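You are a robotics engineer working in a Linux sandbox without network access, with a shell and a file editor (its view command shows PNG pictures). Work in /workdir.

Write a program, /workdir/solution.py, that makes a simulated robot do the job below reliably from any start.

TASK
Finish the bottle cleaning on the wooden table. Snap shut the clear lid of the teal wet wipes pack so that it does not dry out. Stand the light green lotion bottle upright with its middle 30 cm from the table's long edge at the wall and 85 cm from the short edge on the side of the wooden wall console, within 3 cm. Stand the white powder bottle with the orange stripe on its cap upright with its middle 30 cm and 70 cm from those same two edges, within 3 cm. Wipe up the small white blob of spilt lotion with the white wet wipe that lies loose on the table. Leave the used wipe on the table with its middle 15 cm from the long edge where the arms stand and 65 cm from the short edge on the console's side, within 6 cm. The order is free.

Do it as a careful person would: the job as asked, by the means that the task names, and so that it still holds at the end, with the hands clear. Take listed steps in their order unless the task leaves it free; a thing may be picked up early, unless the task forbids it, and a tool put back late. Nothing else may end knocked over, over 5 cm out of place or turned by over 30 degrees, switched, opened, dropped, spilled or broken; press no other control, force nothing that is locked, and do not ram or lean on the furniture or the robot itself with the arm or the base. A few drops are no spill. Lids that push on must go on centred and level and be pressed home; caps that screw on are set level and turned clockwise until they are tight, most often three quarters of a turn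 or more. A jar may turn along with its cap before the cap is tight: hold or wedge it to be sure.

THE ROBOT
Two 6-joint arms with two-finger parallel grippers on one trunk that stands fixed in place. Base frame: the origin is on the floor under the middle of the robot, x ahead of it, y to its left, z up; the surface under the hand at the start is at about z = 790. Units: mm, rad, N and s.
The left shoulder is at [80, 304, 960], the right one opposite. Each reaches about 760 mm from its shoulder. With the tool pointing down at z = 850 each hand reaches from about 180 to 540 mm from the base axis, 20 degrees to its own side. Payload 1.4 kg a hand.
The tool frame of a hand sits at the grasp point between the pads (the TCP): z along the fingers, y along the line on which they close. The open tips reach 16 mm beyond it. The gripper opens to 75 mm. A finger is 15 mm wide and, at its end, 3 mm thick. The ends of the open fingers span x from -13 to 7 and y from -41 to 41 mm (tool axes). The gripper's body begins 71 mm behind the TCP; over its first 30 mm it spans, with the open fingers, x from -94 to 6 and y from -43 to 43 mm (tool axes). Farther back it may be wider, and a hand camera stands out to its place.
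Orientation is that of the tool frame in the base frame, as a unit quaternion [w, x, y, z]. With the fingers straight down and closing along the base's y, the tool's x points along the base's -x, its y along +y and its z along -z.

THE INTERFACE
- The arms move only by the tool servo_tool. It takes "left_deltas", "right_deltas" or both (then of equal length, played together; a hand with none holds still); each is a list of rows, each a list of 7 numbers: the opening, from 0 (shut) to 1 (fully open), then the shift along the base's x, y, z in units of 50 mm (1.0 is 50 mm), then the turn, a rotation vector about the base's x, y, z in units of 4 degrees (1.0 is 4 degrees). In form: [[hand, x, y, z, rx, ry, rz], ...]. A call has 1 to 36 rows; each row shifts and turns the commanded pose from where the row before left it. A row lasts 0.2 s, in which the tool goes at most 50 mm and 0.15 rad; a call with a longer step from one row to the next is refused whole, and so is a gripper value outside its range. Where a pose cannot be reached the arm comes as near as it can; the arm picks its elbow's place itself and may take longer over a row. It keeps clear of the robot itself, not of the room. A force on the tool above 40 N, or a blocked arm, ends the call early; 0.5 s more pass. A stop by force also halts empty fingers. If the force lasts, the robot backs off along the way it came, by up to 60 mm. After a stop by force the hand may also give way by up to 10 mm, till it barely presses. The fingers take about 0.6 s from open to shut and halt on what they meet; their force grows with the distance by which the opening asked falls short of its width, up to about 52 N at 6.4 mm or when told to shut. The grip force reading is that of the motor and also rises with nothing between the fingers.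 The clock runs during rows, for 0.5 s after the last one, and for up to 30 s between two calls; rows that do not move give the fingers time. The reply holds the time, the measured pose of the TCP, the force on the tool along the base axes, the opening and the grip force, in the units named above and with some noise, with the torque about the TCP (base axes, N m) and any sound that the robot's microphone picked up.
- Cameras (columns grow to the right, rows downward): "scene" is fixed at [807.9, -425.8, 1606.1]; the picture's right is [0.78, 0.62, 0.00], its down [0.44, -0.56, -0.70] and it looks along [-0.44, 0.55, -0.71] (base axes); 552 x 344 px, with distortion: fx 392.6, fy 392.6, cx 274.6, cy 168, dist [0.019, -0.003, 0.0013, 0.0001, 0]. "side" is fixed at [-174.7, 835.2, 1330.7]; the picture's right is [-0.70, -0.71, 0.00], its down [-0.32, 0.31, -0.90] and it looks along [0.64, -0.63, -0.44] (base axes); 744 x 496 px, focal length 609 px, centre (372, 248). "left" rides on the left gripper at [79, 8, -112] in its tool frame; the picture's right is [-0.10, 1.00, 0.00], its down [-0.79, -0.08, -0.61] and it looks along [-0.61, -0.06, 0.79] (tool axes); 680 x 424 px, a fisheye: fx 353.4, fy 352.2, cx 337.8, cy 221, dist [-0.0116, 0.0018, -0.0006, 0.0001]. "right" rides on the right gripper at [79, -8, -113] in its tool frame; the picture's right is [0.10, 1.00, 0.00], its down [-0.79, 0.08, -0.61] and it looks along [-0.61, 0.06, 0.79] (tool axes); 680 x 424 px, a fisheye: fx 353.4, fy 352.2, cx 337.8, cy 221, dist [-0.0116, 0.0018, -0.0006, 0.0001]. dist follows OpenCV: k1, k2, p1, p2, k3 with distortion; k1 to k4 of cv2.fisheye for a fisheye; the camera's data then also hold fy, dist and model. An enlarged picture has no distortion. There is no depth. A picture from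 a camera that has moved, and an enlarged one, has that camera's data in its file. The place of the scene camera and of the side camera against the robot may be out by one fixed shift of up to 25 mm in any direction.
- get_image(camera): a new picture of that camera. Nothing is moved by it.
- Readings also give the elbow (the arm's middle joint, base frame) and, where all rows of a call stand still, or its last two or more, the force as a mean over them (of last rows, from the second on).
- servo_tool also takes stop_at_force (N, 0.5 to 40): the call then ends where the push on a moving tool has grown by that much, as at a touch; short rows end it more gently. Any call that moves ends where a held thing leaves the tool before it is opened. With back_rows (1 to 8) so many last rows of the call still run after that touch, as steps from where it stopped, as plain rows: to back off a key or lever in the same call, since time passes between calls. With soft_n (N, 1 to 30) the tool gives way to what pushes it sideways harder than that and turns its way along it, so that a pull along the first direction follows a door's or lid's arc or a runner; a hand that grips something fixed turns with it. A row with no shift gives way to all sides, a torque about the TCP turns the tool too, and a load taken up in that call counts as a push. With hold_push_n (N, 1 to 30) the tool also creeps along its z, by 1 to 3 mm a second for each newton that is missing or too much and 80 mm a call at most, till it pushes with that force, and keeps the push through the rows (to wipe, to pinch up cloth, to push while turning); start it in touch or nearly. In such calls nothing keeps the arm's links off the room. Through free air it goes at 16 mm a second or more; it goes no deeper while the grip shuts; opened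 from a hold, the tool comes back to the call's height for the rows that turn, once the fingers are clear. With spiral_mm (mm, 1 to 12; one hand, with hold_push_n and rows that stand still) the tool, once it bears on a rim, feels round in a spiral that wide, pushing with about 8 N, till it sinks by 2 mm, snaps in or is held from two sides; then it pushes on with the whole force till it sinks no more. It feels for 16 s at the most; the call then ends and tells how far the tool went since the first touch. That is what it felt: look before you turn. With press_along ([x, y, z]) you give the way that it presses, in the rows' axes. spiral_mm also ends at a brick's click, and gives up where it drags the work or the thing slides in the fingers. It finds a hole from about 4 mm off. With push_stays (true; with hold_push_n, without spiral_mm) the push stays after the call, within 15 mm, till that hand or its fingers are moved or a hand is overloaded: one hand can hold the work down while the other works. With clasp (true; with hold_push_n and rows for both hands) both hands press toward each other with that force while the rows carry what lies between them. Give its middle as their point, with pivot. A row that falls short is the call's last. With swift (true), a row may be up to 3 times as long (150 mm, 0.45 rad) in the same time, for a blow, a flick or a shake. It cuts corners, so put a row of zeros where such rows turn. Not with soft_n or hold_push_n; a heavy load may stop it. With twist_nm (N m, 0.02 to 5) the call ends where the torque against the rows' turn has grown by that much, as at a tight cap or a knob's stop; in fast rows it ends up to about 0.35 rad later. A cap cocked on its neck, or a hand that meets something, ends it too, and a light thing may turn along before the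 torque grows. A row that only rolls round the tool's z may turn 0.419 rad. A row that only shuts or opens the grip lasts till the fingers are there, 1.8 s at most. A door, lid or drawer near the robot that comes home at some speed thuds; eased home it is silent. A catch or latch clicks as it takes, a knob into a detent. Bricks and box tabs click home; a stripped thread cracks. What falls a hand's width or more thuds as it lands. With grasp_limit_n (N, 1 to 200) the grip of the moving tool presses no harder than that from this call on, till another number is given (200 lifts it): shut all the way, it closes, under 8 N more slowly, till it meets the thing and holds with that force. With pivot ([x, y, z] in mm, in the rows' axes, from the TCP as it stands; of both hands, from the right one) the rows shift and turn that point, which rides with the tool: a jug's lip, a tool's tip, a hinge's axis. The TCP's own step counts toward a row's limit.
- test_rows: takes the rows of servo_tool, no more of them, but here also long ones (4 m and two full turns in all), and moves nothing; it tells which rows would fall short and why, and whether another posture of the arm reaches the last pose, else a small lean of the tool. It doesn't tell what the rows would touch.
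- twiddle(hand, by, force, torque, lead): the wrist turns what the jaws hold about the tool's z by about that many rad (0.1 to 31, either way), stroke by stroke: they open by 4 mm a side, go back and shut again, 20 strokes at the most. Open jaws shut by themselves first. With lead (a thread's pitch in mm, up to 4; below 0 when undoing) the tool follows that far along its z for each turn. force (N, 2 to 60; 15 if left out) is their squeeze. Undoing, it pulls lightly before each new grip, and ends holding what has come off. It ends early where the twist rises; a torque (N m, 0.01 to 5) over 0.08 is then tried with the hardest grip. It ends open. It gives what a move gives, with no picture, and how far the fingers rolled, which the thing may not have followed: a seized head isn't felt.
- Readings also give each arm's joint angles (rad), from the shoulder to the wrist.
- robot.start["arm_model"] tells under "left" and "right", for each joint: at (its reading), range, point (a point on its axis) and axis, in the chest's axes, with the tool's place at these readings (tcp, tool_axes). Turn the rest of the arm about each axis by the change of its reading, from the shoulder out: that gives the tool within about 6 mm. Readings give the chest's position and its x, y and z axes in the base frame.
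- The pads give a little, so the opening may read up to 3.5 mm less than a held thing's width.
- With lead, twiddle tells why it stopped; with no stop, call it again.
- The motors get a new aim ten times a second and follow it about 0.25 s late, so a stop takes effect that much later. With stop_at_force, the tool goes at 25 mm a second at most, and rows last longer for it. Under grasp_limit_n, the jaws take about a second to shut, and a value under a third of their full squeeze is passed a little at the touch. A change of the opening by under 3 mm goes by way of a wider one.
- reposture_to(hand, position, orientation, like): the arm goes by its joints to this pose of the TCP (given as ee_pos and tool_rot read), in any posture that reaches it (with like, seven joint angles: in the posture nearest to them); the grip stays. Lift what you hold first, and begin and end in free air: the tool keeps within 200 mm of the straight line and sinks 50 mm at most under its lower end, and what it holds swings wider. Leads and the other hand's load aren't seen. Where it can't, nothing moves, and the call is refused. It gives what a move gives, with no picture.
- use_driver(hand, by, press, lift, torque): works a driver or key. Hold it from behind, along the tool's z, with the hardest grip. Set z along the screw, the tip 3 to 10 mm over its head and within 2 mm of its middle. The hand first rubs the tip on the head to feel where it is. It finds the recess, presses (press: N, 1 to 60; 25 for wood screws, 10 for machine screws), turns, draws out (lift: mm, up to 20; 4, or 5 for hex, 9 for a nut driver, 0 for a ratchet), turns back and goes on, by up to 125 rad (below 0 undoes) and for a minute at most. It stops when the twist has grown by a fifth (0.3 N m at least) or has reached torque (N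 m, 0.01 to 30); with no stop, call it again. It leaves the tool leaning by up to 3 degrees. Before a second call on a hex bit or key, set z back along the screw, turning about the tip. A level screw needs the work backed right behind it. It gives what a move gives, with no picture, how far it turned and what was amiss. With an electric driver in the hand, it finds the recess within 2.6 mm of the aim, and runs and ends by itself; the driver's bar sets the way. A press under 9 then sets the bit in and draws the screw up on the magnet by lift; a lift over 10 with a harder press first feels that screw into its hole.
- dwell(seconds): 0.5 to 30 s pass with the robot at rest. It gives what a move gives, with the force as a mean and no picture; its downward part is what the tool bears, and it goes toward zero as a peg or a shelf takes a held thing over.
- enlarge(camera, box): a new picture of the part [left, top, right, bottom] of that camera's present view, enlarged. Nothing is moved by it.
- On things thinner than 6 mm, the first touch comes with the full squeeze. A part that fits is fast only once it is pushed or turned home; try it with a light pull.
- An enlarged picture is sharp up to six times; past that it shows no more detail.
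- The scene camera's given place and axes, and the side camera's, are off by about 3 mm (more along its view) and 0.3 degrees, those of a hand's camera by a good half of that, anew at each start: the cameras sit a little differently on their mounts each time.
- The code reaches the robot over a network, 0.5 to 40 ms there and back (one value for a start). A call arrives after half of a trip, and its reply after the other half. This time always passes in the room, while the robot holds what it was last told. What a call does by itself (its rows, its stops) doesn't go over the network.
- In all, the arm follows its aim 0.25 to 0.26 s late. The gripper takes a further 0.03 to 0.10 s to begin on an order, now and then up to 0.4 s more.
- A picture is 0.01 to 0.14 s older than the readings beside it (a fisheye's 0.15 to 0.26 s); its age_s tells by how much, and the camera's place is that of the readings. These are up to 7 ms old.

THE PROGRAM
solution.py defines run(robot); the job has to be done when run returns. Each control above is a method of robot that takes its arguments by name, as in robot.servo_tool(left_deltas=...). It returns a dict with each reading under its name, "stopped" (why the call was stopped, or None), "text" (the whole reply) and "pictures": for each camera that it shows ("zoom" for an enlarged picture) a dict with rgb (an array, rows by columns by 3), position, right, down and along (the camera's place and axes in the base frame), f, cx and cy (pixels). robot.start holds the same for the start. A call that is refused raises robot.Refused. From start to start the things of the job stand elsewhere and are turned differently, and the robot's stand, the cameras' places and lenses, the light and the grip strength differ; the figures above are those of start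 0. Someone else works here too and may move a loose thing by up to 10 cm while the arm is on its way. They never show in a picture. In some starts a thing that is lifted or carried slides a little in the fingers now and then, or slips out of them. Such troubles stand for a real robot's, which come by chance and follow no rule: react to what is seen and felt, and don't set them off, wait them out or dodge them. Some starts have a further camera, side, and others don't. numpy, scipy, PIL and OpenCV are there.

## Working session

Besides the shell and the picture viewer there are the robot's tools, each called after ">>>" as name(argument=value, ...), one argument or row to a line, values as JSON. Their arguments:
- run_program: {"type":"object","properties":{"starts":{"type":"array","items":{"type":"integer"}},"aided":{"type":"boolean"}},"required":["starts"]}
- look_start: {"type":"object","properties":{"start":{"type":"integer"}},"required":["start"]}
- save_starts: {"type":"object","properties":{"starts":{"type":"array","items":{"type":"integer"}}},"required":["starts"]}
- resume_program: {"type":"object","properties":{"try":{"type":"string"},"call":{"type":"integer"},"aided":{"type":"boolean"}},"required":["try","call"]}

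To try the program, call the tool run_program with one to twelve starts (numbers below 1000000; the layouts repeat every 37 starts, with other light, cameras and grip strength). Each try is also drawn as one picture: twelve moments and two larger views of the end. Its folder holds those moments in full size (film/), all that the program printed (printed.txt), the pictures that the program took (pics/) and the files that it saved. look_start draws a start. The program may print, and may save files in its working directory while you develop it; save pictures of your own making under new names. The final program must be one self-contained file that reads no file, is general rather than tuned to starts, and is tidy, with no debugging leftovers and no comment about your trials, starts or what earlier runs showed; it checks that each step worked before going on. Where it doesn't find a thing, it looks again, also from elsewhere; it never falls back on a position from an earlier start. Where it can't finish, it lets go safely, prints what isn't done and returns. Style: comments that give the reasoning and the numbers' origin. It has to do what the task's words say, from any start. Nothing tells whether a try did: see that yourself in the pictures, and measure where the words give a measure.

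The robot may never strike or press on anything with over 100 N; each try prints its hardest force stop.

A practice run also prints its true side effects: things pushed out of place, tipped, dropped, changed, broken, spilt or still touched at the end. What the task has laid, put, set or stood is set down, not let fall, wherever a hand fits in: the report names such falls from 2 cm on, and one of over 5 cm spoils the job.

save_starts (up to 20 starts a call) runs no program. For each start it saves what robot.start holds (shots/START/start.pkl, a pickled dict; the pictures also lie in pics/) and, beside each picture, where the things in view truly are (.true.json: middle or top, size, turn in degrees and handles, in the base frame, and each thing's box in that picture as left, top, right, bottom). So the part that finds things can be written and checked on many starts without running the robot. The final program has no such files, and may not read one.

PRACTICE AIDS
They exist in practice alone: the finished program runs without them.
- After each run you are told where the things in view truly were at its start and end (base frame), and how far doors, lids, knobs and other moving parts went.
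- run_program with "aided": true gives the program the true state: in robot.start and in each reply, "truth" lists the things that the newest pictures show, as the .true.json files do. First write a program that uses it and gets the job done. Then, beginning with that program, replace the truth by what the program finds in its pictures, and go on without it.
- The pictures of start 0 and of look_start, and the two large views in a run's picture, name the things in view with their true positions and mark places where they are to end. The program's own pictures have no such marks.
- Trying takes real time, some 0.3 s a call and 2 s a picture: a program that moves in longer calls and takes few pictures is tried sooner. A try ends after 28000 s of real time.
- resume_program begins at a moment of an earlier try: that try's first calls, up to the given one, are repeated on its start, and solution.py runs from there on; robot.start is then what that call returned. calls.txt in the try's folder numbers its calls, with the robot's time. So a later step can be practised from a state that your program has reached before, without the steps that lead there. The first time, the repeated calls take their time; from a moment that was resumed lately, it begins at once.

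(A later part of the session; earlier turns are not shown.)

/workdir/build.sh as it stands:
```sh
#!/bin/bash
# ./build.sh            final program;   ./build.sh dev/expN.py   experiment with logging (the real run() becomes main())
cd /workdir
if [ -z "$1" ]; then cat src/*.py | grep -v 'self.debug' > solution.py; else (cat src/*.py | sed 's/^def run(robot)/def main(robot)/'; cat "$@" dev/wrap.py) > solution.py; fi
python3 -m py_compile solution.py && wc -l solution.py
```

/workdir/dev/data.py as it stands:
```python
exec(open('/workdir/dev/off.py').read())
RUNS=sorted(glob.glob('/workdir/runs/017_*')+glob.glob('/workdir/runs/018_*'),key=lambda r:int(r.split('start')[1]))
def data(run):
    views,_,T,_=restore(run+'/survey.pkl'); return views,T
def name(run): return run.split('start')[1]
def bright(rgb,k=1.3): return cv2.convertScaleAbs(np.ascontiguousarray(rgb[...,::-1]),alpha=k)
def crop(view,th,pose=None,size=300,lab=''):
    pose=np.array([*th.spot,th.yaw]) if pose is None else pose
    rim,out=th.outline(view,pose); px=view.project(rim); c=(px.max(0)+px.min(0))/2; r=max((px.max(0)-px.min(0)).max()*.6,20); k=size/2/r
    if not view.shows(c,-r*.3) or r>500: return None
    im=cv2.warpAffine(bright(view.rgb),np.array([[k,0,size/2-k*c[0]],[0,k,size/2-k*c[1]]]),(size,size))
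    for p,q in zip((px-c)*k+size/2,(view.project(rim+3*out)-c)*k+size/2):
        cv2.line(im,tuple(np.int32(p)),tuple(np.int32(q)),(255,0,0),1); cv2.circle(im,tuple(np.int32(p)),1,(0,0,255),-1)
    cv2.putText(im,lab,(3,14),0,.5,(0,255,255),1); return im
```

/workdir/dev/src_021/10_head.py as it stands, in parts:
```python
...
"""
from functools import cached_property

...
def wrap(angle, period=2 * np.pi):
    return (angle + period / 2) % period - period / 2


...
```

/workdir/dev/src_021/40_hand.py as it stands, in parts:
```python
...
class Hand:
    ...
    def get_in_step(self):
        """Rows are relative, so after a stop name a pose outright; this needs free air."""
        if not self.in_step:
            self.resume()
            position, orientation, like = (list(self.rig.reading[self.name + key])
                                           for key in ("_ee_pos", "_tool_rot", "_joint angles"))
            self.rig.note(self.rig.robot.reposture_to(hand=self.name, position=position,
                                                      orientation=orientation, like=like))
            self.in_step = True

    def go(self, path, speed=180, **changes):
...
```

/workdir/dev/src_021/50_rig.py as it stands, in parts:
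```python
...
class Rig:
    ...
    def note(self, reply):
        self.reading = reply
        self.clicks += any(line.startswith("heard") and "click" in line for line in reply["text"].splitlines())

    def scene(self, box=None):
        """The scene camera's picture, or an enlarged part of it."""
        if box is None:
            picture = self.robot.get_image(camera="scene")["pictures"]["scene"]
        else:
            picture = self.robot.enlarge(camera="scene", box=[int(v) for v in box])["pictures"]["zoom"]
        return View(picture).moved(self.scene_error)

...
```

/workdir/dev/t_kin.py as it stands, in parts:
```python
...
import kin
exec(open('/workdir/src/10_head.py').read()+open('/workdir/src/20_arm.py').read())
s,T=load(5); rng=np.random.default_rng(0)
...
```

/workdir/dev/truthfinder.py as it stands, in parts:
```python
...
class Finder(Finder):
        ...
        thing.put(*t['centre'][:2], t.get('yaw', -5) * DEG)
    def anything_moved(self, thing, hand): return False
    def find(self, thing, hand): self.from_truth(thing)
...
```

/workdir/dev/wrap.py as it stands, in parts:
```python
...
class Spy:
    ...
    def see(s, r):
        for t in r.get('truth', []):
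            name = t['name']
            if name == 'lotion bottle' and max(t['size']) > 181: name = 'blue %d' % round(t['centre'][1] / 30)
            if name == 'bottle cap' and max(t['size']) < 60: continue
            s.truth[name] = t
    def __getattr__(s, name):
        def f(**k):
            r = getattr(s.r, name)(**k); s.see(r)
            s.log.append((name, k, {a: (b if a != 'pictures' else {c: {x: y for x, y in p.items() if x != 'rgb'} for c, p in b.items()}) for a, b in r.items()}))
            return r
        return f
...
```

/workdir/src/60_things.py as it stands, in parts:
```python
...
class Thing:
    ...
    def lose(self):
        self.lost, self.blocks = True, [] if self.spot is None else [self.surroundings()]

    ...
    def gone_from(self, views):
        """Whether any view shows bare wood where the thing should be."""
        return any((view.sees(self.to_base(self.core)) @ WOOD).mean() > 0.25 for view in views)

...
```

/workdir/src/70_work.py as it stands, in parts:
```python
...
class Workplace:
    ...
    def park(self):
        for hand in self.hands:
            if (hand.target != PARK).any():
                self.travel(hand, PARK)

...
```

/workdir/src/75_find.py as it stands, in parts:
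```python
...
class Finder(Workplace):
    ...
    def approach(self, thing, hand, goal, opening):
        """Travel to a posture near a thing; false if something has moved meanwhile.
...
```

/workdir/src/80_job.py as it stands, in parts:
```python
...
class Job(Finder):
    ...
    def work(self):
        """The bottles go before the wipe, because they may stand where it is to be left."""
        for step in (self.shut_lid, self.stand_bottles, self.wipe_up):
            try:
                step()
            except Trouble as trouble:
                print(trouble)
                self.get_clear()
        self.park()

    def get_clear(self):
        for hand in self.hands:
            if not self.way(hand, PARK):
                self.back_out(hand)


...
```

```bash
cd /workdir; cat dev/off.py; cat runs/022_start64/dev.txt | head -40; sed -i 's/    def anything_moved(self, thing, hand): return False/    def anything_moved(self, thing, hand): return False/' dev/truthfinder.py; (timeout 500 python3 dev/dry.py 0 6 > dev/dry_a.txt 2>&1 &) ; timeout 500 python3 dev/dry.py 6 12 1 > dev/dry_b.txt 2>&1; sleep 5; cat dev/dry_a.txt dev/dry_b.txt
```

```text
"""offline: load the source files into this namespace"""
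import glob, pickle, sys, time
sys.path.insert(0, '/workdir')
from dev.common import load, mont, ortho
import os
_fs = [f for f in sorted(glob.glob('/workdir/src/*.py')) if '75_find' not in f]
_fs.insert(_fs.index('/workdir/src/80_job.py'), os.environ.get('FINDER', '/workdir/src/75_find.py'))
for _f in _fs:
    exec(compile(open(_f).read(), _f, 'exec'))
np.set_printoptions(precision=1, suppress=True, linewidth=170)
class Spy: pass
class _U(pickle.Unpickler):
    def persistent_load(s, n): return None if n == 'SPY' else globals()[n]
def restore(path):
    return _U(open(path, 'rb')).load()     # obj, start, truth, n
[64 82s] survey 16 goals [array([744.7, 188.5]), array([743.4,  38.5]), array([396.9,  -8.5])] [650.0, 100.0, 790.0] lid 165
     lotion bottle [466.9   5.3] 89 False true [472.0, 12.0, 877.0] yaw -90.0 tilt 0
     powder bottle [516.7 117.6] 88 False true [520.0, 124.0, 863.0] yaw -90.0 tilt 0
     wipes pack [ 484.5 -466.1] 353 False true [497.0, -458.0, 812.0] yaw -7.0 tilt 0
     wet wipe [ 370.8 -215.2] -170 False true [374.0, -216.0, 794.0] yaw None tilt None
     spilt lotion [ 559.3 -158.7] 101 False 
    blocks [(886, -222, 15, 75, 240), (886, -127, 15, 30, 240), (911, -222, 20, 75, 240), (906, -127, 15, 30, 240), (921, 422, 10, 10, 240)]
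[69 116s] still wipes pack [ 484.5 -466.1] 353 true [497.0, -458.0, 812.0] yaw -7.0 tilt 0
[79 134s]    > heard: click
[83 137s] found wipes pack [ 489.3 -467. ] 173 true [497.0, -458.0, 812.0] yaw -7.0 tilt 0 goal None lid 90 clicks 1
[89 146s] still wipes pack [ 489.3 -467. ] 173 true [497.0, -458.0, 812.0] yaw -7.0 tilt 0
[102 167s] found wipes pack [ 487.3 -465.2] 172 true [496.0, -457.0, 812.0] yaw -7.0 tilt 0 goal None lid 0 clicks 1
[107 172s] still wipes pack [ 487.3 -465.2] 172 true [496.0, -457.0, 812.0] yaw -7.0 tilt 0
[117 191s] found wipes pack [ 487.3 -466.5] 172 true [496.0, -457.0, 812.0] yaw -7.0 tilt 0 goal None lid 0 clicks 1
[122 195s] still wipes pack [ 487.3 -466.5] 172 true [496.0, -457.0, 812.0] yaw -7.0 tilt 0
[133 214s] found wipes pack [ 486.9 -466.6] 172 true [496.0, -457.0, 812.0] yaw -7.0 tilt 0 goal None lid 0 clicks 1
[138 219s] still wipes pack [ 486.9 -466.6] 172 true [496.0, -457.0, 812.0] yaw -7.0 tilt 0
[148 237s] found wipes pack [ 486.7 -466.4] 172 true [495.0, -457.0, 812.0] yaw -7.0 tilt 0 goal None lid 0 clicks 1
[165 272s] found wipes pack [ 484.8 -467.2] 172 true [495.0, -457.0, 812.0] yaw -7.0 tilt 0 goal None lid 120 clicks 1
[165 272s] MOVED powder bottle [516.7 117.6] 88 true [520.0, 124.0, 863.0] yaw -90.0 tilt 0
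[186 316s] found wipes pack [ 483.4 -467.8] 172 true [495.0, -457.0, 812.0] yaw -7.0 tilt 0 goal None lid 0 clicks 1
[186 316s] MOVED powder bottle [516.7 117.6] 88 true [520.0, 124.0, 863.0] yaw -90.0 tilt 0
[205 356s] found wipes pack [ 482.7 -467.3] 172 true [495.0, -457.0, 812.0] yaw -7.0 tilt 0 goal None lid 0 clicks 1
[205 356s] MOVED powder bottle [516.7 117.6] 88 true [520.0, 124.0, 863.0] yaw -90.0 tilt 0
[224 397s] found wipes pack [ 483.2 -467.1] 172 true [495.0, -457.0, 812.0] yaw -7.0 tilt 0 goal None lid 0 clicks 1
[224 397s] MOVED powder bottle [516.7 117.6] 88 true [520.0, 124.0, 863.0] yaw -90.0 tilt 0
[240 430s] found wipes pack [ 485.  -467.1] 172 true [495.0, -457.0, 812.0] yaw -7.0 tilt 0 goal None lid 120 clicks 1
[240 430s] MOVED powder bottle [516.7 117.6] 88 true [520.0, 124.0, 863.0] yaw -90.0 tilt 0
[250 454s] still powder bottle [516.7 117.6] 88 true [520.0, 124.0, 863.0] yaw -90.0 tilt 0
[258 465s] gripped left powder bottle pitch 15 in hand [33.1  1.6  2.3] skew 2 tilt 0 foot 0.0 w 38.9
[264 478s] carried left powder bottle pitch 15 in hand [32.8 10.4  6.9] skew 2 tilt 1 foot 26.0 w 38.9
[274 495s] found powder bottle [742.6  41.2] -20 true [745.0, 49.0, 863.0] yaw -19.0 tilt 0 goal [743.4  38.5] 
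[280 507s] still lotion bottle [466.9   5.3] 89 true [472.0, 12.0, 877.0] yaw -90.0 tilt 0
[286 516s] gripped left lotion bottle pitch 25 in hand [18.5  2.9 11.9] skew 1 tilt 0 foot 0.0 w 37.4
[292 526s] carried left lotion bottle pitch 25 in hand [16.2  6.9 17.7] skew 0 tilt 0 foot 24.0 w 37.4
[302 542s] found lotion bottle [745.6 188.6] 170 true [747.0, 196.0, 877.0] yaw -9.0 tilt 0 goal [744.7 188.5] 
[308 551s] still wet wipe [ 370.8 -215.2] -170 true [374.0, -216.0, 794.0] yaw None tilt None
[321 574s] holds True right 2.2 [594.0, -144.0, 851.0]
[335 617s] holds True right 2.2 [400.0, -4.0, 844.0]
[338 618s] spill False [  0.4 -26.9] [464] 0.0
0  Ll p30 s0 n2 | Lp p35 s0 n1 | left sim 140 cpu 18
1  Ll p30 s10 n1 | Lp p20 s20 n1 | right sim 142 cpu 18
2  Ll p30 s10 n2 | Lp p30 s20 n1 | right sim 149 cpu 20
3  Ll p30 s0 n2 | Lp p25 s0 n1 | left sim 144 cpu 13
4  Ll p30 s10 n2 | Lp p25 s10 n1 | right sim 147 cpu 22
5  Ll p30 s-20 n2 | Lp p35 s0 n1 | left sim 143 cpu 16
6 powder b->484,390 Ll p30 s10 n2 | Lp p20 s-10 n1 | right sim 149 cpu 20
7 lotion b->466,252 Ll p25 s10 n1 | Lp p30 s-20 n2 | right sim 147 cpu 23
8 powder b->619,131 Ll p30 s20 n1 | Lp p30 s30 n1 | right sim 139 cpu 20
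9 wet wipe->277,22 Lp p40 s-30 n1 | Ll p30 s-20 n1 | left sim 142 cpu 18
10 wet wipe->411,-114 Lp p35 s-20 n1 | Ll p30 s-10 n1 | left sim 145 cpu 14
11 powder b->342,271 Ll p30 s-10 n2 | Lp p25 s-20 n1 | right sim 155 cpu 18
```

```bash
cd /workdir; cat dev/dry_a.txt dev/dry_b.txt; ls runs | tail -3; pgrep -af python | head
```

```text
0  Ll p30 s0 n2 | Lp p35 s0 n1 | left sim 140 cpu 18
1  Ll p30 s10 n1 | Lp p20 s20 n1 | right sim 142 cpu 18
2  Ll p30 s10 n2 | Lp p30 s20 n1 | right sim 149 cpu 20
3  Ll p30 s0 n2 | Lp p25 s0 n1 | left sim 144 cpu 13
4  Ll p30 s10 n2 | Lp p25 s10 n1 | right sim 147 cpu 22
5  Ll p30 s-20 n2 | Lp p35 s0 n1 | left sim 143 cpu 16
6 powder b->484,390 Ll p30 s10 n2 | Lp p20 s-10 n1 | right sim 149 cpu 20
7 lotion b->466,252 Ll p25 s10 n1 | Lp p30 s-20 n2 | right sim 147 cpu 23
8 powder b->619,131 Ll p30 s20 n1 | Lp p30 s30 n1 | right sim 139 cpu 20
9 wet wipe->277,22 Lp p40 s-30 n1 | Ll p30 s-20 n1 | left sim 142 cpu 18
10 wet wipe->411,-114 Lp p35 s-20 n1 | Ll p30 s-10 n1 | left sim 145 cpu 14
11 powder b->342,271 Ll p30 s-10 n2 | Lp p25 s-20 n1 | right sim 155 cpu 18
022_start64
022_start7
022_start9
```

```bash
cd /workdir; python3 - <<'E'
import re
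p='src/40_hand.py'; s=open(p).read()
s=s.replace('''            self.rig.note(self.rig.robot.reposture_to(hand=self.name, position=position,
                                                      orientation=orientation, like=like))
            self.in_step = True
''','''            with suppress(self.rig.robot.Refused):     # then the rows go on from about there
                self.rig.note(self.rig.robot.reposture_to(hand=self.name, position=position,
                                                          orientation=orientation, like=like))
                self.in_step = True
''')
open(p,'w').write(s)
p='src/10_head.py'; s=open(p).read()
s=s.replace("from functools import cached_property","from contextlib import suppress\nfrom functools import cached_property")
open(p,'w').write(s)
p='src/80_job.py'; s=open(p).read()
s=s.replace('''                self.get_clear()
        self.park()

''','''                self.get_clear()
        self.park()
        views = [self.rig.scene()]           # someone may have moved what was finished
        for thing in (*self.bottles, self.wipe):
            if thing.placed and thing.gone_from(views):
                thing.lose()

''')
open(p,'w').write(s)
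p='dev/wrap.py'; s=open(p).read()
s=s.replace('''            r = getattr(s.r, name)(**k); s.see(r)
''','''            r = getattr(s.r, name)(**k); s.see(r)
            if r.get('time_s', 0) > 900: raise RuntimeError('dev time cap')
''')
open(p,'w').write(s)
E
./build.sh dev/exp10.py
```

```text
1752 solution.py
```

>>> run_program(
  starts=[374,413,452,491,529,567,605,644,683,721,759,797],
  aided=true,
)

```text
start 374: the program ran to its end; ended at 379 s after 215 calls; force stops 0; side effects: none; picture: runs/023_start374/film.png
truly, at the start (base frame, mm): wipes lid middle [439.0, -421.0, 845.0], turned to 163.2 degrees (shut 0.0, open 172.0); lotion bottle middle [417.0, 176.0, 877.0], turned -90.0 degrees; wooden table top [600.0, 200.0, 790.0], turned -90.0 degrees; powder bottle middle [570.0, 173.0, 863.0], turned -90.0 degrees; wet wipe middle [324.0, -116.0, 794.0], its own corners [[263.0, -91.0, 793.0], [383.0, -104.0, 790.0], [388.0, -64.0, 790.0], [278.0, -75.0, 790.0]], 49% lying open; flip lid middle [417.0, 176.0, 969.0], turned to -0.0 degrees (shut 0.0, open 150.0); bottle cap middle [570.0, 173.0, 940.0], turned -90.0 degrees; wet wipes pack middle [447.0, -358.0, 812.0], turned -7.0 degrees
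truly, at the end (base frame, mm): wipes lid middle [447.0, -357.0, 837.0], turned to -0.0 degrees (shut 0.0, open 172.0); lotion bottle middle [697.0, 301.0, 877.0], turned -24.0 degrees; wooden table top [600.0, 200.0, 790.0], turned -90.0 degrees; powder bottle middle [699.0, 151.0, 863.0], turned -40.0 degrees; wet wipe middle [355.0, 99.0, 796.0], its own corners [[324.0, 66.0, 790.0], [369.0, 140.0, 800.0], [364.0, 130.0, 790.0], [329.0, 88.0, 790.0]], 28% lying open; wet wipes pack middle [447.0, -358.0, 812.0], turned -7.0 degrees; flip lid middle [697.0, 301.0, 969.0], turned to -0.0 degrees (shut 0.0, open 150.0)
truly, parts that move: wipes lid turns from 0 (shut) to 172 (open) degrees: 163.2 at the start, -0 to 163.2 on the way, -0 at the end; flip lid turns from 0 (shut) to 150 (open) degrees: -0 at the start, -0 to -0 on the way, -0 at the end
Done.

start 413: the program ran to its end; ended at 434 s after 242 calls; force stops 0; side effects: none; picture: runs/023_start413/film.png
truly, at the start (base frame, mm): wipes lid middle [489.0, -471.0, 845.0], turned to 163.2 degrees (shut 0.0, open 172.0); lotion bottle middle [432.0, 195.0, 877.0], turned -90.0 degrees; wooden table top [650.0, 150.0, 790.0], turned -90.0 degrees; powder bottle middle [515.0, 295.0, 863.0], turned -90.0 degrees; wet wipe middle [374.0, -166.0, 794.0], its own corners [[313.0, -141.0, 793.0], [433.0, -154.0, 790.0], [438.0, -114.0, 790.0], [328.0, -125.0, 790.0]], 49% lying open; flip lid middle [432.0, 195.0, 969.0], turned to -0.0 degrees (shut 0.0, open 150.0); bottle cap middle [515.0, 295.0, 940.0], turned -90.0 degrees; wet wipes pack middle [497.0, -408.0, 812.0], turned -7.0 degrees
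truly, at the end (base frame, mm): wipes lid middle [497.0, -407.0, 837.0], turned to -0.0 degrees (shut 0.0, open 172.0); lotion bottle middle [751.0, 248.0, 877.0], turned 11.0 degrees; wooden table top [650.0, 150.0, 790.0], turned -90.0 degrees; powder bottle middle [745.0, 103.0, 863.0], turned -20.0 degrees; wet wipe middle [400.0, 48.0, 796.0], its own corners [[372.0, 52.0, 790.0], [413.0, 68.0, 790.0], [404.0, 88.0, 797.0], [368.0, 49.0, 790.0]], 30% lying open; wet wipes pack middle [497.0, -408.0, 812.0], turned -7.0 degrees
truly, parts that move: wipes lid turns from 0 (shut) to 172 (open) degrees: 163.2 at the start, -0 to 163.2 on the way, -0 at the end; flip lid turns from 0 (shut) to 150 (open) degrees: -0 at the start, -0 to -0 on the way, -0 at the end
Done.

start 452: the program ran to its end; ended at 492 s after 256 calls; force stops 0; side effects: none; picture: runs/023_start452/film.png
truly, at the start (base frame, mm): wipes lid middle [439.0, -471.0, 845.0], turned to 163.2 degrees (shut 0.0, open 172.0); lotion bottle middle [460.0, 242.0, 877.0], turned -90.0 degrees; wooden table top [600.0, 150.0, 790.0], turned -90.0 degrees; powder bottle middle [580.0, 223.0, 863.0], turned -90.0 degrees; wet wipe middle [324.0, -166.0, 794.0], its own corners [[263.0, -141.0, 793.0], [383.0, -154.0, 790.0], [388.0, -114.0, 790.0], [278.0, -125.0, 790.0]], 49% lying open; flip lid middle [460.0, 242.0, 969.0], turned to -0.0 degrees (shut 0.0, open 150.0); wet wipes pack middle [447.0, -408.0, 812.0], turned -7.0 degrees; bottle cap middle [580.0, 223.0, 940.0], turned -90.0 degrees
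truly, at the end (base frame, mm): wipes lid middle [447.0, -407.0, 837.0], turned to -0.0 degrees (shut 0.0, open 172.0); lotion bottle middle [705.0, 248.0, 877.0], turned -6.0 degrees; wooden table top [600.0, 150.0, 790.0], turned -90.0 degrees; powder bottle middle [694.0, 99.0, 863.0], turned -5.0 degrees; wet wipe middle [351.0, 47.0, 797.0], its own corners [[339.0, 38.0, 790.0], [385.0, 79.0, 791.0], [363.0, 99.0, 790.0], [325.0, 48.0, 790.0]], 25% lying open; wet wipes pack middle [447.0, -408.0, 812.0], turned -7.0 degrees
truly, parts that move: wipes lid turns from 0 (shut) to 172 (open) degrees: 163.2 at the start, -0 to 163.2 on the way, -0 at the end; flip lid turns from 0 (shut) to 150 (open) degrees: -0 at the start, -0 to -0 on the way, -0 at the end
Done.

start 491: the program ran to its end; ended at 426 s after 229 calls; force stops 0; side effects: none; picture: runs/023_start491/film.png
truly, at the start (base frame, mm): wipes lid middle [439.0, -371.0, 845.0], turned to 163.2 degrees (shut 0.0, open 172.0); lotion bottle middle [353.0, 464.0, 877.0], turned -90.0 degrees; wooden table top [600.0, 250.0, 790.0], turned -90.0 degrees; powder bottle middle [388.0, 359.0, 863.0], turned -90.0 degrees; wet wipe middle [324.0, -66.0, 794.0], its own corners [[263.0, -41.0, 793.0], [383.0, -54.0, 790.0], [388.0, -14.0, 790.0], [278.0, -25.0, 790.0]], 49% lying open; bottle cap middle [388.0, 359.0, 940.0], turned -90.0 degrees; wet wipes pack middle [447.0, -308.0, 812.0], turned -7.0 degrees; flip lid middle [353.0, 464.0, 969.0], turned to -0.0 degrees (shut 0.0, open 150.0)
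truly, at the end (base frame, mm): wipes lid middle [447.0, -307.0, 837.0], turned to -0.0 degrees (shut 0.0, open 172.0); lotion bottle middle [695.0, 349.0, 877.0], turned 178.0 degrees; wooden table top [600.0, 250.0, 790.0], turned -90.0 degrees; powder bottle middle [696.0, 200.0, 863.0], turned 175.0 degrees; wet wipe middle [344.0, 142.0, 797.0], its own corners [[331.0, 183.0, 791.0], [375.0, 131.0, 792.0], [386.0, 158.0, 790.0], [336.0, 174.0, 790.0]], 23% lying open; wet wipes pack middle [447.0, -308.0, 812.0], turned -7.0 degrees; flip lid middle [695.0, 350.0, 969.0], turned to -0.0 degrees (shut 0.0, open 150.0)
truly, parts that move: wipes lid turns from 0 (shut) to 172 (open) degrees: 163.2 at the start, -0 to 163.2 on the way, -0 at the end; flip lid turns from 0 (shut) to 150 (open) degrees: -0 at the start, -0 to -0 on the way, -0 at the end
Done.

start 529: the program ran to its end; ended at 473 s after 246 calls; force stops 0; side effects: none; picture: runs/023_start529/film.png
truly, at the start (base frame, mm): wipes lid middle [489.0, -421.0, 845.0], turned to 163.2 degrees (shut 0.0, open 172.0); lotion bottle middle [311.0, 469.0, 877.0], turned -90.0 degrees; wooden table top [650.0, 200.0, 790.0], turned -90.0 degrees; powder bottle middle [434.0, 311.0, 863.0], turned -90.0 degrees; wet wipe middle [374.0, -116.0, 794.0], its own corners [[313.0, -91.0, 793.0], [433.0, -104.0, 790.0], [438.0, -64.0, 790.0], [328.0, -75.0, 790.0]], 49% lying open; bottle cap middle [434.0, 311.0, 940.0], turned -90.0 degrees; wet wipes pack middle [497.0, -358.0, 812.0], turned -7.0 degrees; flip lid middle [311.0, 469.0, 969.0], turned to -0.0 degrees (shut 0.0, open 150.0)
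truly, at the end (base frame, mm): wipes lid middle [497.0, -357.0, 837.0], turned to -0.0 degrees (shut 0.0, open 172.0); lotion bottle middle [747.0, 297.0, 877.0], turned -156.0 degrees; wooden table top [650.0, 200.0, 790.0], turned -90.0 degrees; powder bottle middle [755.0, 149.0, 863.0], turned 178.0 degrees; wet wipe middle [402.0, 100.0, 798.0], its own corners [[360.0, 84.0, 790.0], [416.0, 122.0, 795.0], [389.0, 137.0, 790.0], [367.0, 103.0, 790.0]], 27% lying open; wet wipes pack middle [497.0, -358.0, 812.0], turned -7.0 degrees
truly, parts that move: wipes lid turns from 0 (shut) to 172 (open) degrees: 163.2 at the start, -0 to 163.2 on the way, -0 at the end; flip lid turns from 0 (shut) to 150 (open) degrees: -0 at the start, -0 to -0 on the way, -0 at the end
Done.

start 567: the program ran to its end; ended at 403 s after 227 calls; force stops 0; side effects: none; picture: runs/023_start567/film.png
truly, at the start (base frame, mm): wipes lid middle [439.0, -471.0, 845.0], turned to 163.2 degrees (shut 0.0, open 172.0); lotion bottle middle [364.0, 239.0, 877.0], turned -90.0 degrees; wooden table top [600.0, 150.0, 790.0], turned -90.0 degrees; powder bottle middle [546.0, 333.0, 863.0], turned -90.0 degrees; wet wipe middle [324.0, -166.0, 794.0], its own corners [[263.0, -141.0, 793.0], [383.0, -154.0, 790.0], [388.0, -114.0, 790.0], [278.0, -125.0, 790.0]], 49% lying open; flip lid middle [364.0, 239.0, 969.0], turned to -0.0 degrees (shut 0.0, open 150.0); wet wipes pack middle [447.0, -408.0, 812.0], turned -7.0 degrees; bottle cap middle [546.0, 333.0, 940.0], turned -90.0 degrees
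truly, at the end (base frame, mm): wipes lid middle [447.0, -407.0, 837.0], turned to -0.0 degrees (shut 0.0, open 172.0); lotion bottle middle [697.0, 249.0, 877.0], turned -7.0 degrees; wooden table top [600.0, 150.0, 790.0], turned -90.0 degrees; powder bottle middle [693.0, 102.0, 863.0], turned 164.0 degrees; wet wipe middle [352.0, 47.0, 797.0], its own corners [[317.0, 29.0, 790.0], [381.0, 76.0, 791.0], [369.0, 90.0, 790.0], [312.0, 44.0, 790.0]], 26% lying open; wet wipes pack middle [447.0, -408.0, 812.0], turned -7.0 degrees
truly, parts that move: wipes lid turns from 0 (shut) to 172 (open) degrees: 163.2 at the start, -0 to 163.2 on the way, -0 at the end; flip lid turns from 0 (shut) to 150 (open) degrees: -0 at the start, -0 to -0 on the way, -0 at the end
Done.

start 605: the program ran to its end; ended at 422 s after 225 calls; force stops 0; side effects: none; picture: runs/023_start605/film.png
truly, at the start (base frame, mm): wipes lid middle [439.0, -471.0, 845.0], turned to 163.2 degrees (shut 0.0, open 172.0); lotion bottle middle [464.0, 253.0, 877.0], turned -90.0 degrees; wooden table top [600.0, 150.0, 790.0], turned -90.0 degrees; powder bottle middle [607.0, 219.0, 863.0], turned -90.0 degrees; wet wipe middle [324.0, -166.0, 794.0], its own corners [[263.0, -141.0, 793.0], [383.0, -154.0, 790.0], [388.0, -114.0, 790.0], [278.0, -125.0, 790.0]], 49% lying open; flip lid middle [464.0, 253.0, 969.0], turned to -0.0 degrees (shut 0.0, open 150.0); wet wipes pack middle [447.0, -408.0, 812.0], turned -7.0 degrees; bottle cap middle [607.0, 219.0, 940.0], turned -90.0 degrees
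truly, at the end (base frame, mm): wipes lid middle [447.0, -407.0, 837.0], turned to -0.0 degrees (shut 0.0, open 172.0); lotion bottle middle [703.0, 246.0, 877.0], turned -8.0 degrees; wooden table top [600.0, 150.0, 790.0], turned -90.0 degrees; powder bottle middle [695.0, 95.0, 863.0], turned -13.0 degrees; wet wipe middle [351.0, 47.0, 797.0], its own corners [[312.0, 35.0, 790.0], [366.0, 75.0, 795.0], [374.0, 90.0, 792.0], [318.0, 39.0, 790.0]], 28% lying open; wet wipes pack middle [447.0, -408.0, 812.0], turned -7.0 degrees
truly, parts that move: wipes lid turns from 0 (shut) to 172 (open) degrees: 163.2 at the start, -0 to 163.2 on the way, -0 at the end; flip lid turns from 0 (shut) to 150 (open) degrees: -0 at the start, -0 to -0 on the way, -0 at the end
Done.

start 644: the program ran to its end; ended at 475 s after 261 calls; force stops 0; side effects: none; picture: runs/023_start644/film.png
truly, at the start (base frame, mm): wipes lid middle [439.0, -471.0, 845.0], turned to 163.2 degrees (shut 0.0, open 172.0); lotion bottle middle [330.0, 266.0, 877.0], turned -90.0 degrees; wooden table top [600.0, 150.0, 790.0], turned -90.0 degrees; powder bottle middle [473.0, 354.0, 863.0], turned -90.0 degrees; wet wipe middle [324.0, -166.0, 794.0], its own corners [[263.0, -141.0, 793.0], [383.0, -154.0, 790.0], [388.0, -114.0, 790.0], [278.0, -125.0, 790.0]], 49% lying open; flip lid middle [330.0, 266.0, 969.0], turned to -0.0 degrees (shut 0.0, open 150.0); wet wipes pack middle [447.0, -408.0, 812.0], turned -7.0 degrees; bottle cap middle [473.0, 354.0, 940.0], turned -90.0 degrees
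truly, at the end (base frame, mm): wipes lid middle [447.0, -407.0, 837.0], turned to -0.0 degrees (shut 0.0, open 172.0); lotion bottle middle [695.0, 250.0, 877.0], turned -8.0 degrees; wooden table top [600.0, 150.0, 790.0], turned -90.0 degrees; powder bottle middle [694.0, 98.0, 863.0], turned 166.0 degrees; wet wipe middle [350.0, 49.0, 798.0], its own corners [[315.0, 36.0, 790.0], [381.0, 78.0, 796.0], [381.0, 76.0, 790.0], [319.0, 45.0, 790.0]], 22% lying open; wet wipes pack middle [447.0, -408.0, 812.0], turned -7.0 degrees
truly, parts that move: wipes lid turns from 0 (shut) to 172 (open) degrees: 163.2 at the start, -0 to 163.2 on the way, -0 at the end; flip lid turns from 0 (shut) to 150 (open) degrees: -0 at the start, -0 to -0 on the way, -0 at the end
Done.

start 683: the program ran to its end; ended at 477 s after 261 calls; force stops 0; side effects: none; picture: runs/023_start683/film.png
truly, at the start (base frame, mm): wipes lid middle [439.0, -471.0, 845.0], turned to 163.2 degrees (shut 0.0, open 172.0); lotion bottle middle [383.0, 408.0, 877.0], turned -90.0 degrees; wooden table top [600.0, 150.0, 790.0], turned -90.0 degrees; powder bottle middle [456.0, 312.0, 863.0], turned -90.0 degrees; wet wipe middle [324.0, -166.0, 794.0], its own corners [[263.0, -141.0, 793.0], [383.0, -154.0, 790.0], [388.0, -114.0, 790.0], [278.0, -125.0, 790.0]], 49% lying open; wet wipes pack middle [447.0, -408.0, 812.0], turned -7.0 degrees; bottle cap middle [456.0, 312.0, 940.0], turned -90.0 degrees; flip lid middle [383.0, 408.0, 969.0], turned to -0.0 degrees (shut 0.0, open 150.0)
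truly, at the end (base frame, mm): wipes lid middle [447.0, -407.0, 837.0], turned to -0.0 degrees (shut 0.0, open 172.0); lotion bottle middle [696.0, 251.0, 877.0], turned 170.0 degrees; wooden table top [600.0, 150.0, 790.0], turned -90.0 degrees; powder bottle middle [695.0, 97.0, 863.0], turned 166.0 degrees; wet wipe middle [352.0, 52.0, 797.0], its own corners [[324.0, 29.0, 793.0], [382.0, 91.0, 791.0], [372.0, 96.0, 790.0], [316.0, 49.0, 790.0]], 24% lying open; wet wipes pack middle [447.0, -408.0, 812.0], turned -7.0 degrees
truly, parts that move: wipes lid turns from 0 (shut) to 172 (open) degrees: 163.2 at the start, -0 to 163.2 on the way, -0 at the end; flip lid turns from 0 (shut) to 150 (open) degrees: -0 at the start, -0 to -0 on the way, -0 at the end
Done.

start 721: the program ran to its end; ended at 421 s after 237 calls; force stops 0; side effects: none; picture: runs/023_start721/film.png
truly, at the start (base frame, mm): wipes lid middle [489.0, -321.0, 845.0], turned to 163.2 degrees (shut 0.0, open 172.0); lotion bottle middle [308.0, 455.0, 877.0], turned -90.0 degrees; wooden table top [650.0, 300.0, 790.0], turned -90.0 degrees; powder bottle middle [567.0, 465.0, 863.0], turned -90.0 degrees; wet wipe middle [374.0, -16.0, 794.0], its own corners [[313.0, 9.0, 793.0], [433.0, -4.0, 790.0], [438.0, 36.0, 790.0], [328.0, 25.0, 790.0]], 49% lying open; flip lid middle [308.0, 455.0, 969.0], turned to -0.0 degrees (shut 0.0, open 150.0); wet wipes pack middle [497.0, -258.0, 812.0], turned -7.0 degrees; bottle cap middle [567.0, 465.0, 940.0], turned -90.0 degrees
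truly, at the end (base frame, mm): wipes lid middle [497.0, -257.0, 837.0], turned to -0.0 degrees (shut 0.0, open 172.0); lotion bottle middle [747.0, 397.0, 877.0], turned -178.0 degrees; wooden table top [650.0, 300.0, 790.0], turned -90.0 degrees; powder bottle middle [745.0, 252.0, 863.0], turned -179.0 degrees; wet wipe middle [394.0, 194.0, 797.0], its own corners [[380.0, 227.0, 791.0], [423.0, 182.0, 790.0], [430.0, 189.0, 790.0], [374.0, 234.0, 794.0]], 29% lying open; wet wipes pack middle [497.0, -258.0, 812.0], turned -7.0 degrees
truly, parts that move: wipes lid turns from 0 (shut) to 172 (open) degrees: 163.2 at the start, -0 to 163.2 on the way, -0 at the end; flip lid turns from 0 (shut) to 150 (open) degrees: -0 at the start, -0 to -0 on the way, -0 at the end
Done.

start 759: the program ran to its end; ended at 478 s after 261 calls; force stops 0; side effects: none; picture: runs/023_start759/film.png
truly, at the start (base frame, mm): wipes lid middle [439.0, -471.0, 845.0], turned to 163.2 degrees (shut 0.0, open 172.0); lotion bottle middle [344.0, 422.0, 877.0], turned -90.0 degrees; wooden table top [600.0, 150.0, 790.0], turned -90.0 degrees; powder bottle middle [462.0, 360.0, 863.0], turned -90.0 degrees; wet wipe middle [324.0, -166.0, 794.0], its own corners [[263.0, -141.0, 793.0], [383.0, -154.0, 790.0], [388.0, -114.0, 790.0], [278.0, -125.0, 790.0]], 49% lying open; wet wipes pack middle [447.0, -408.0, 812.0], turned -7.0 degrees; flip lid middle [344.0, 422.0, 969.0], turned to -0.0 degrees (shut 0.0, open 150.0); bottle cap middle [462.0, 360.0, 940.0], turned -90.0 degrees
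truly, at the end (base frame, mm): wipes lid middle [447.0, -407.0, 837.0], turned to -0.0 degrees (shut 0.0, open 172.0); lotion bottle middle [700.0, 250.0, 877.0], turned -160.0 degrees; wooden table top [600.0, 150.0, 790.0], turned -90.0 degrees; powder bottle middle [705.0, 108.0, 863.0], turned -174.0 degrees; wet wipe middle [358.0, 30.0, 796.0], its own corners [[368.0, -15.0, 790.0], [415.0, -6.0, 790.0], [364.0, 63.0, 790.0], [306.0, 59.0, 790.0]], 35% lying open; wet wipes pack middle [447.0, -408.0, 812.0], turned -7.0 degrees
truly, parts that move: wipes lid turns from 0 (shut) to 172 (open) degrees: 163.2 at the start, -0 to 163.2 on the way, -0 at the end; flip lid turns from 0 (shut) to 150 (open) degrees: -0 at the start, -0 to -0 on the way, -0 at the end
Done.

start 797: the program ran to its end; ended at 532 s after 271 calls; force stops 0; side effects: none; picture: runs/023_start797/film.png
truly, at the start (base frame, mm): wipes lid middle [439.0, -471.0, 845.0], turned to 163.2 degrees (shut 0.0, open 172.0); lotion bottle middle [374.0, 73.0, 877.0], turned -90.0 degrees; wooden table top [600.0, 150.0, 790.0], turned -90.0 degrees; powder bottle middle [511.0, 172.0, 863.0], turned -90.0 degrees; wet wipe middle [324.0, -166.0, 794.0], its own corners [[263.0, -141.0, 793.0], [383.0, -154.0, 790.0], [388.0, -114.0, 790.0], [278.0, -125.0, 790.0]], 49% lying open; flip lid middle [374.0, 73.0, 969.0], turned to -0.0 degrees (shut 0.0, open 150.0); bottle cap middle [511.0, 172.0, 940.0], turned -90.0 degrees; wet wipes pack middle [447.0, -408.0, 812.0], turned -7.0 degrees
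truly, at the end (base frame, mm): wipes lid middle [447.0, -407.0, 837.0], turned to -0.0 degrees (shut 0.0, open 172.0); lotion bottle middle [698.0, 254.0, 877.0], turned -36.0 degrees; wooden table top [600.0, 150.0, 790.0], turned -90.0 degrees; powder bottle middle [698.0, 101.0, 863.0], turned -13.0 degrees; wet wipe middle [354.0, 53.0, 797.0], its own corners [[319.0, 47.0, 790.0], [380.0, 94.0, 790.0], [366.0, 98.0, 790.0], [323.0, 39.0, 790.0]], 27% lying open; wet wipes pack middle [447.0, -408.0, 812.0], turned -7.0 degrees
truly, parts that move: wipes lid turns from 0 (shut) to 172 (open) degrees: 163.2 at the start, -0 to 163.2 on the way, -0 at the end; flip lid turns from 0 (shut) to 150 (open) degrees: -0 at the start, -0 to -0 on the way, -0 at the end
Done.
```

```bash
cd /workdir
rm -rf dev/src_023; cp -r src dev/src_023; for d in runs/023_*; do echo == $d; grep -E 'MOVED|!!|spill |holds False|stopped|reach|Trace' $d/dev.txt | cut -c1-150; done; cat dev/c16.py
```

```text
== runs/023_start374
[184 316s] spill False [28.1 13. ] [3, 15] 0.0
[203 361s] spill True [28.1 13. ] [] 0.0
== runs/023_start413
[190 326s] spill False [-10.  -16.4] [7, 14, 40] 0.0
[211 370s] spill False [12.7 29.9] [10] 0.0
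[230 412s] spill True [12.7 29.9] [] 0.0
== runs/023_start452
[184 337s] spill False [ 12.  -29.5] [578] 0.0
[204 383s] spill False [  3.3 -66.8] [6, 410] 0.0
[225 428s] spill False [-65.5 -85.3] [4] 0.0
[244 469s] spill True [-65.5 -85.3] [] 0.0
== runs/023_start491
[176 309s] spill False [-36.4 -21.8] [8, 10, 28, 783] 0.0
[196 356s] spill False [ 1.  10.4] [14, 15, 78] 0.0
[217 403s] spill True [ 1.  10.4] [] 0.0
== runs/023_start529
[130 229s]    > left hand out of reach, approached as far as the arm can: row 1 (row 1: the arm can't take that pose from this posture; short by 0.0 m
[176 316s] spill False [ 24.6 -27.9] [5, 13, 32, 403] 0.0
[195 359s] spill False [-1.5 10.5] [7, 7, 81] 0.0
[216 402s] spill False [-28.1  43.9] [5] 0.0
[234 445s] spill True [-28.1  43.9] [] 0.0
== runs/023_start567
[194 335s] spill False [ -6.7 -12.2] [26] 0.0
[215 380s] spill True [ -6.7 -12.2] [] 0.0
== runs/023_start605
[176 304s] spill False [ 32.4 -28.7] [14, 15, 19, 241] 0.0
[193 345s] spill False [-47.3  -7. ] [5, 6, 7, 32] 0.0
[213 389s] spill True [-47.3  -7. ] [] 0.0
== runs/023_start644
[193 334s] spill False [ -4.4 -31.2] [13, 32, 845] 0.0
[210 375s] spill False [-59.9  -0.8] [7, 248] 0.0
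[228 414s] spill False [-65.1 -29. ] [11] 0.0
[249 457s] spill True [-65.1 -29. ] [] 0.0
== runs/023_start683
[187 320s] spill False [-32.9  -8.4] [457] 0.0
[205 362s] spill False [-60.4  38.6] [531] 0.004
[225 406s] spill False [-114.9   35.6] [8] 0.014
[249 455s] spill True [-114.9   35.6] [] 0.0
== runs/023_start721
[149 246s]    > left hand out of reach, approached as far as the arm can: row 1 (row 1: the arm can't take that pose from this posture; short by 0.0 m
[186 311s] spill False [-35.8  39.4] [110, 337] 0.0
[204 353s] spill False [27.1 16.6] [29] 0.0
[225 400s] spill True [27.1 16.6] [] 0.0
== runs/023_start759
[189 327s] spill False [  9.6 -19.2] [8, 442] 0.0
[210 372s] spill False [29.4 37.4] [343] 0.0
[231 417s] spill False [-13.6   3.6] [39] 0.0
[249 461s] spill True [-13.6   3.6] [] 0.0
== runs/023_start797
[169 307s] spill False [-68.   -5.6] [10, 358] 0.0
[187 348s] spill False [-102.8   44. ] [9, 10, 18, 624] 0.0
[205 387s] spill False [-143.   100.5] [6, 9, 40, 792] 0.0
[223 426s] spill False [-79.8  28.9] [3, 5, 23, 37] 0.049
[241 467s] spill False [-49.2 -26.3] [8, 8] 0.028
[259 509s] spill True [-49.2 -26.3] [] 0.009
exec(open('/workdir/dev/data.py').read())
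ims=[]
for spec in sys.argv[1:]:
    run,ks=spec.split(':'); run=glob.glob('/workdir/runs/02*_start'+run)[-1]
    shots=[s for s in restore(run+'/shots.pkl')[0] if s[0].startswith('inspect')]
    for k in ks.split(','):
        tag,pose,views,T=shots[int(k)]
        cx,cy,_=T['wooden table']['top']; cells=plane([cx-80-160,cy-250-160],[cx-80+160,cy-250+160],1.25)
        for v in views[:2]:
            im=bright(sample(v.rgb,v.project(cells)),1.3); cv2.putText(im,name(run)+':'+k,(3,14),0,.5,(0,255,255),1); ims.append(im)
        w=whiteness(views[:2],cells); im=cv2.merge([np.uint8(np.clip(np.nan_to_num(w,nan=-.2)+.2,0,.6)*420)]*3); im[w>.12,0]=0; ims.append(im)
cv2.imwrite('dev/m0.png',mont(ims,6,256))
```

```bash
cd /workdir; python3 dev/c16.py 374:-1 413:-1 452:-1 491:-1 529:-1 567:-1 605:-1 644:-1 683:-1 721:-1 759:-1 797:-1; ls runs/023_start797 runs/023_start797/film; python3 -c "
from PIL import Image; print(Image.open('/workdir/dev/m0.png').size)"
```

```text
runs/023_start797:
calls.txt
dev.txt
film
film.png
log.pkl
pics
printed.txt
shots.pkl
solution.py

runs/023_start797/film:
00_0s.png
01_27s.png
02_47s.png
03_75s.png
04_132s.png
05_172s.png
06_204s.png
07_243s.png
08_309s.png
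09_387s.png
10_460s.png
11_532s.png
(1536, 1536)
```

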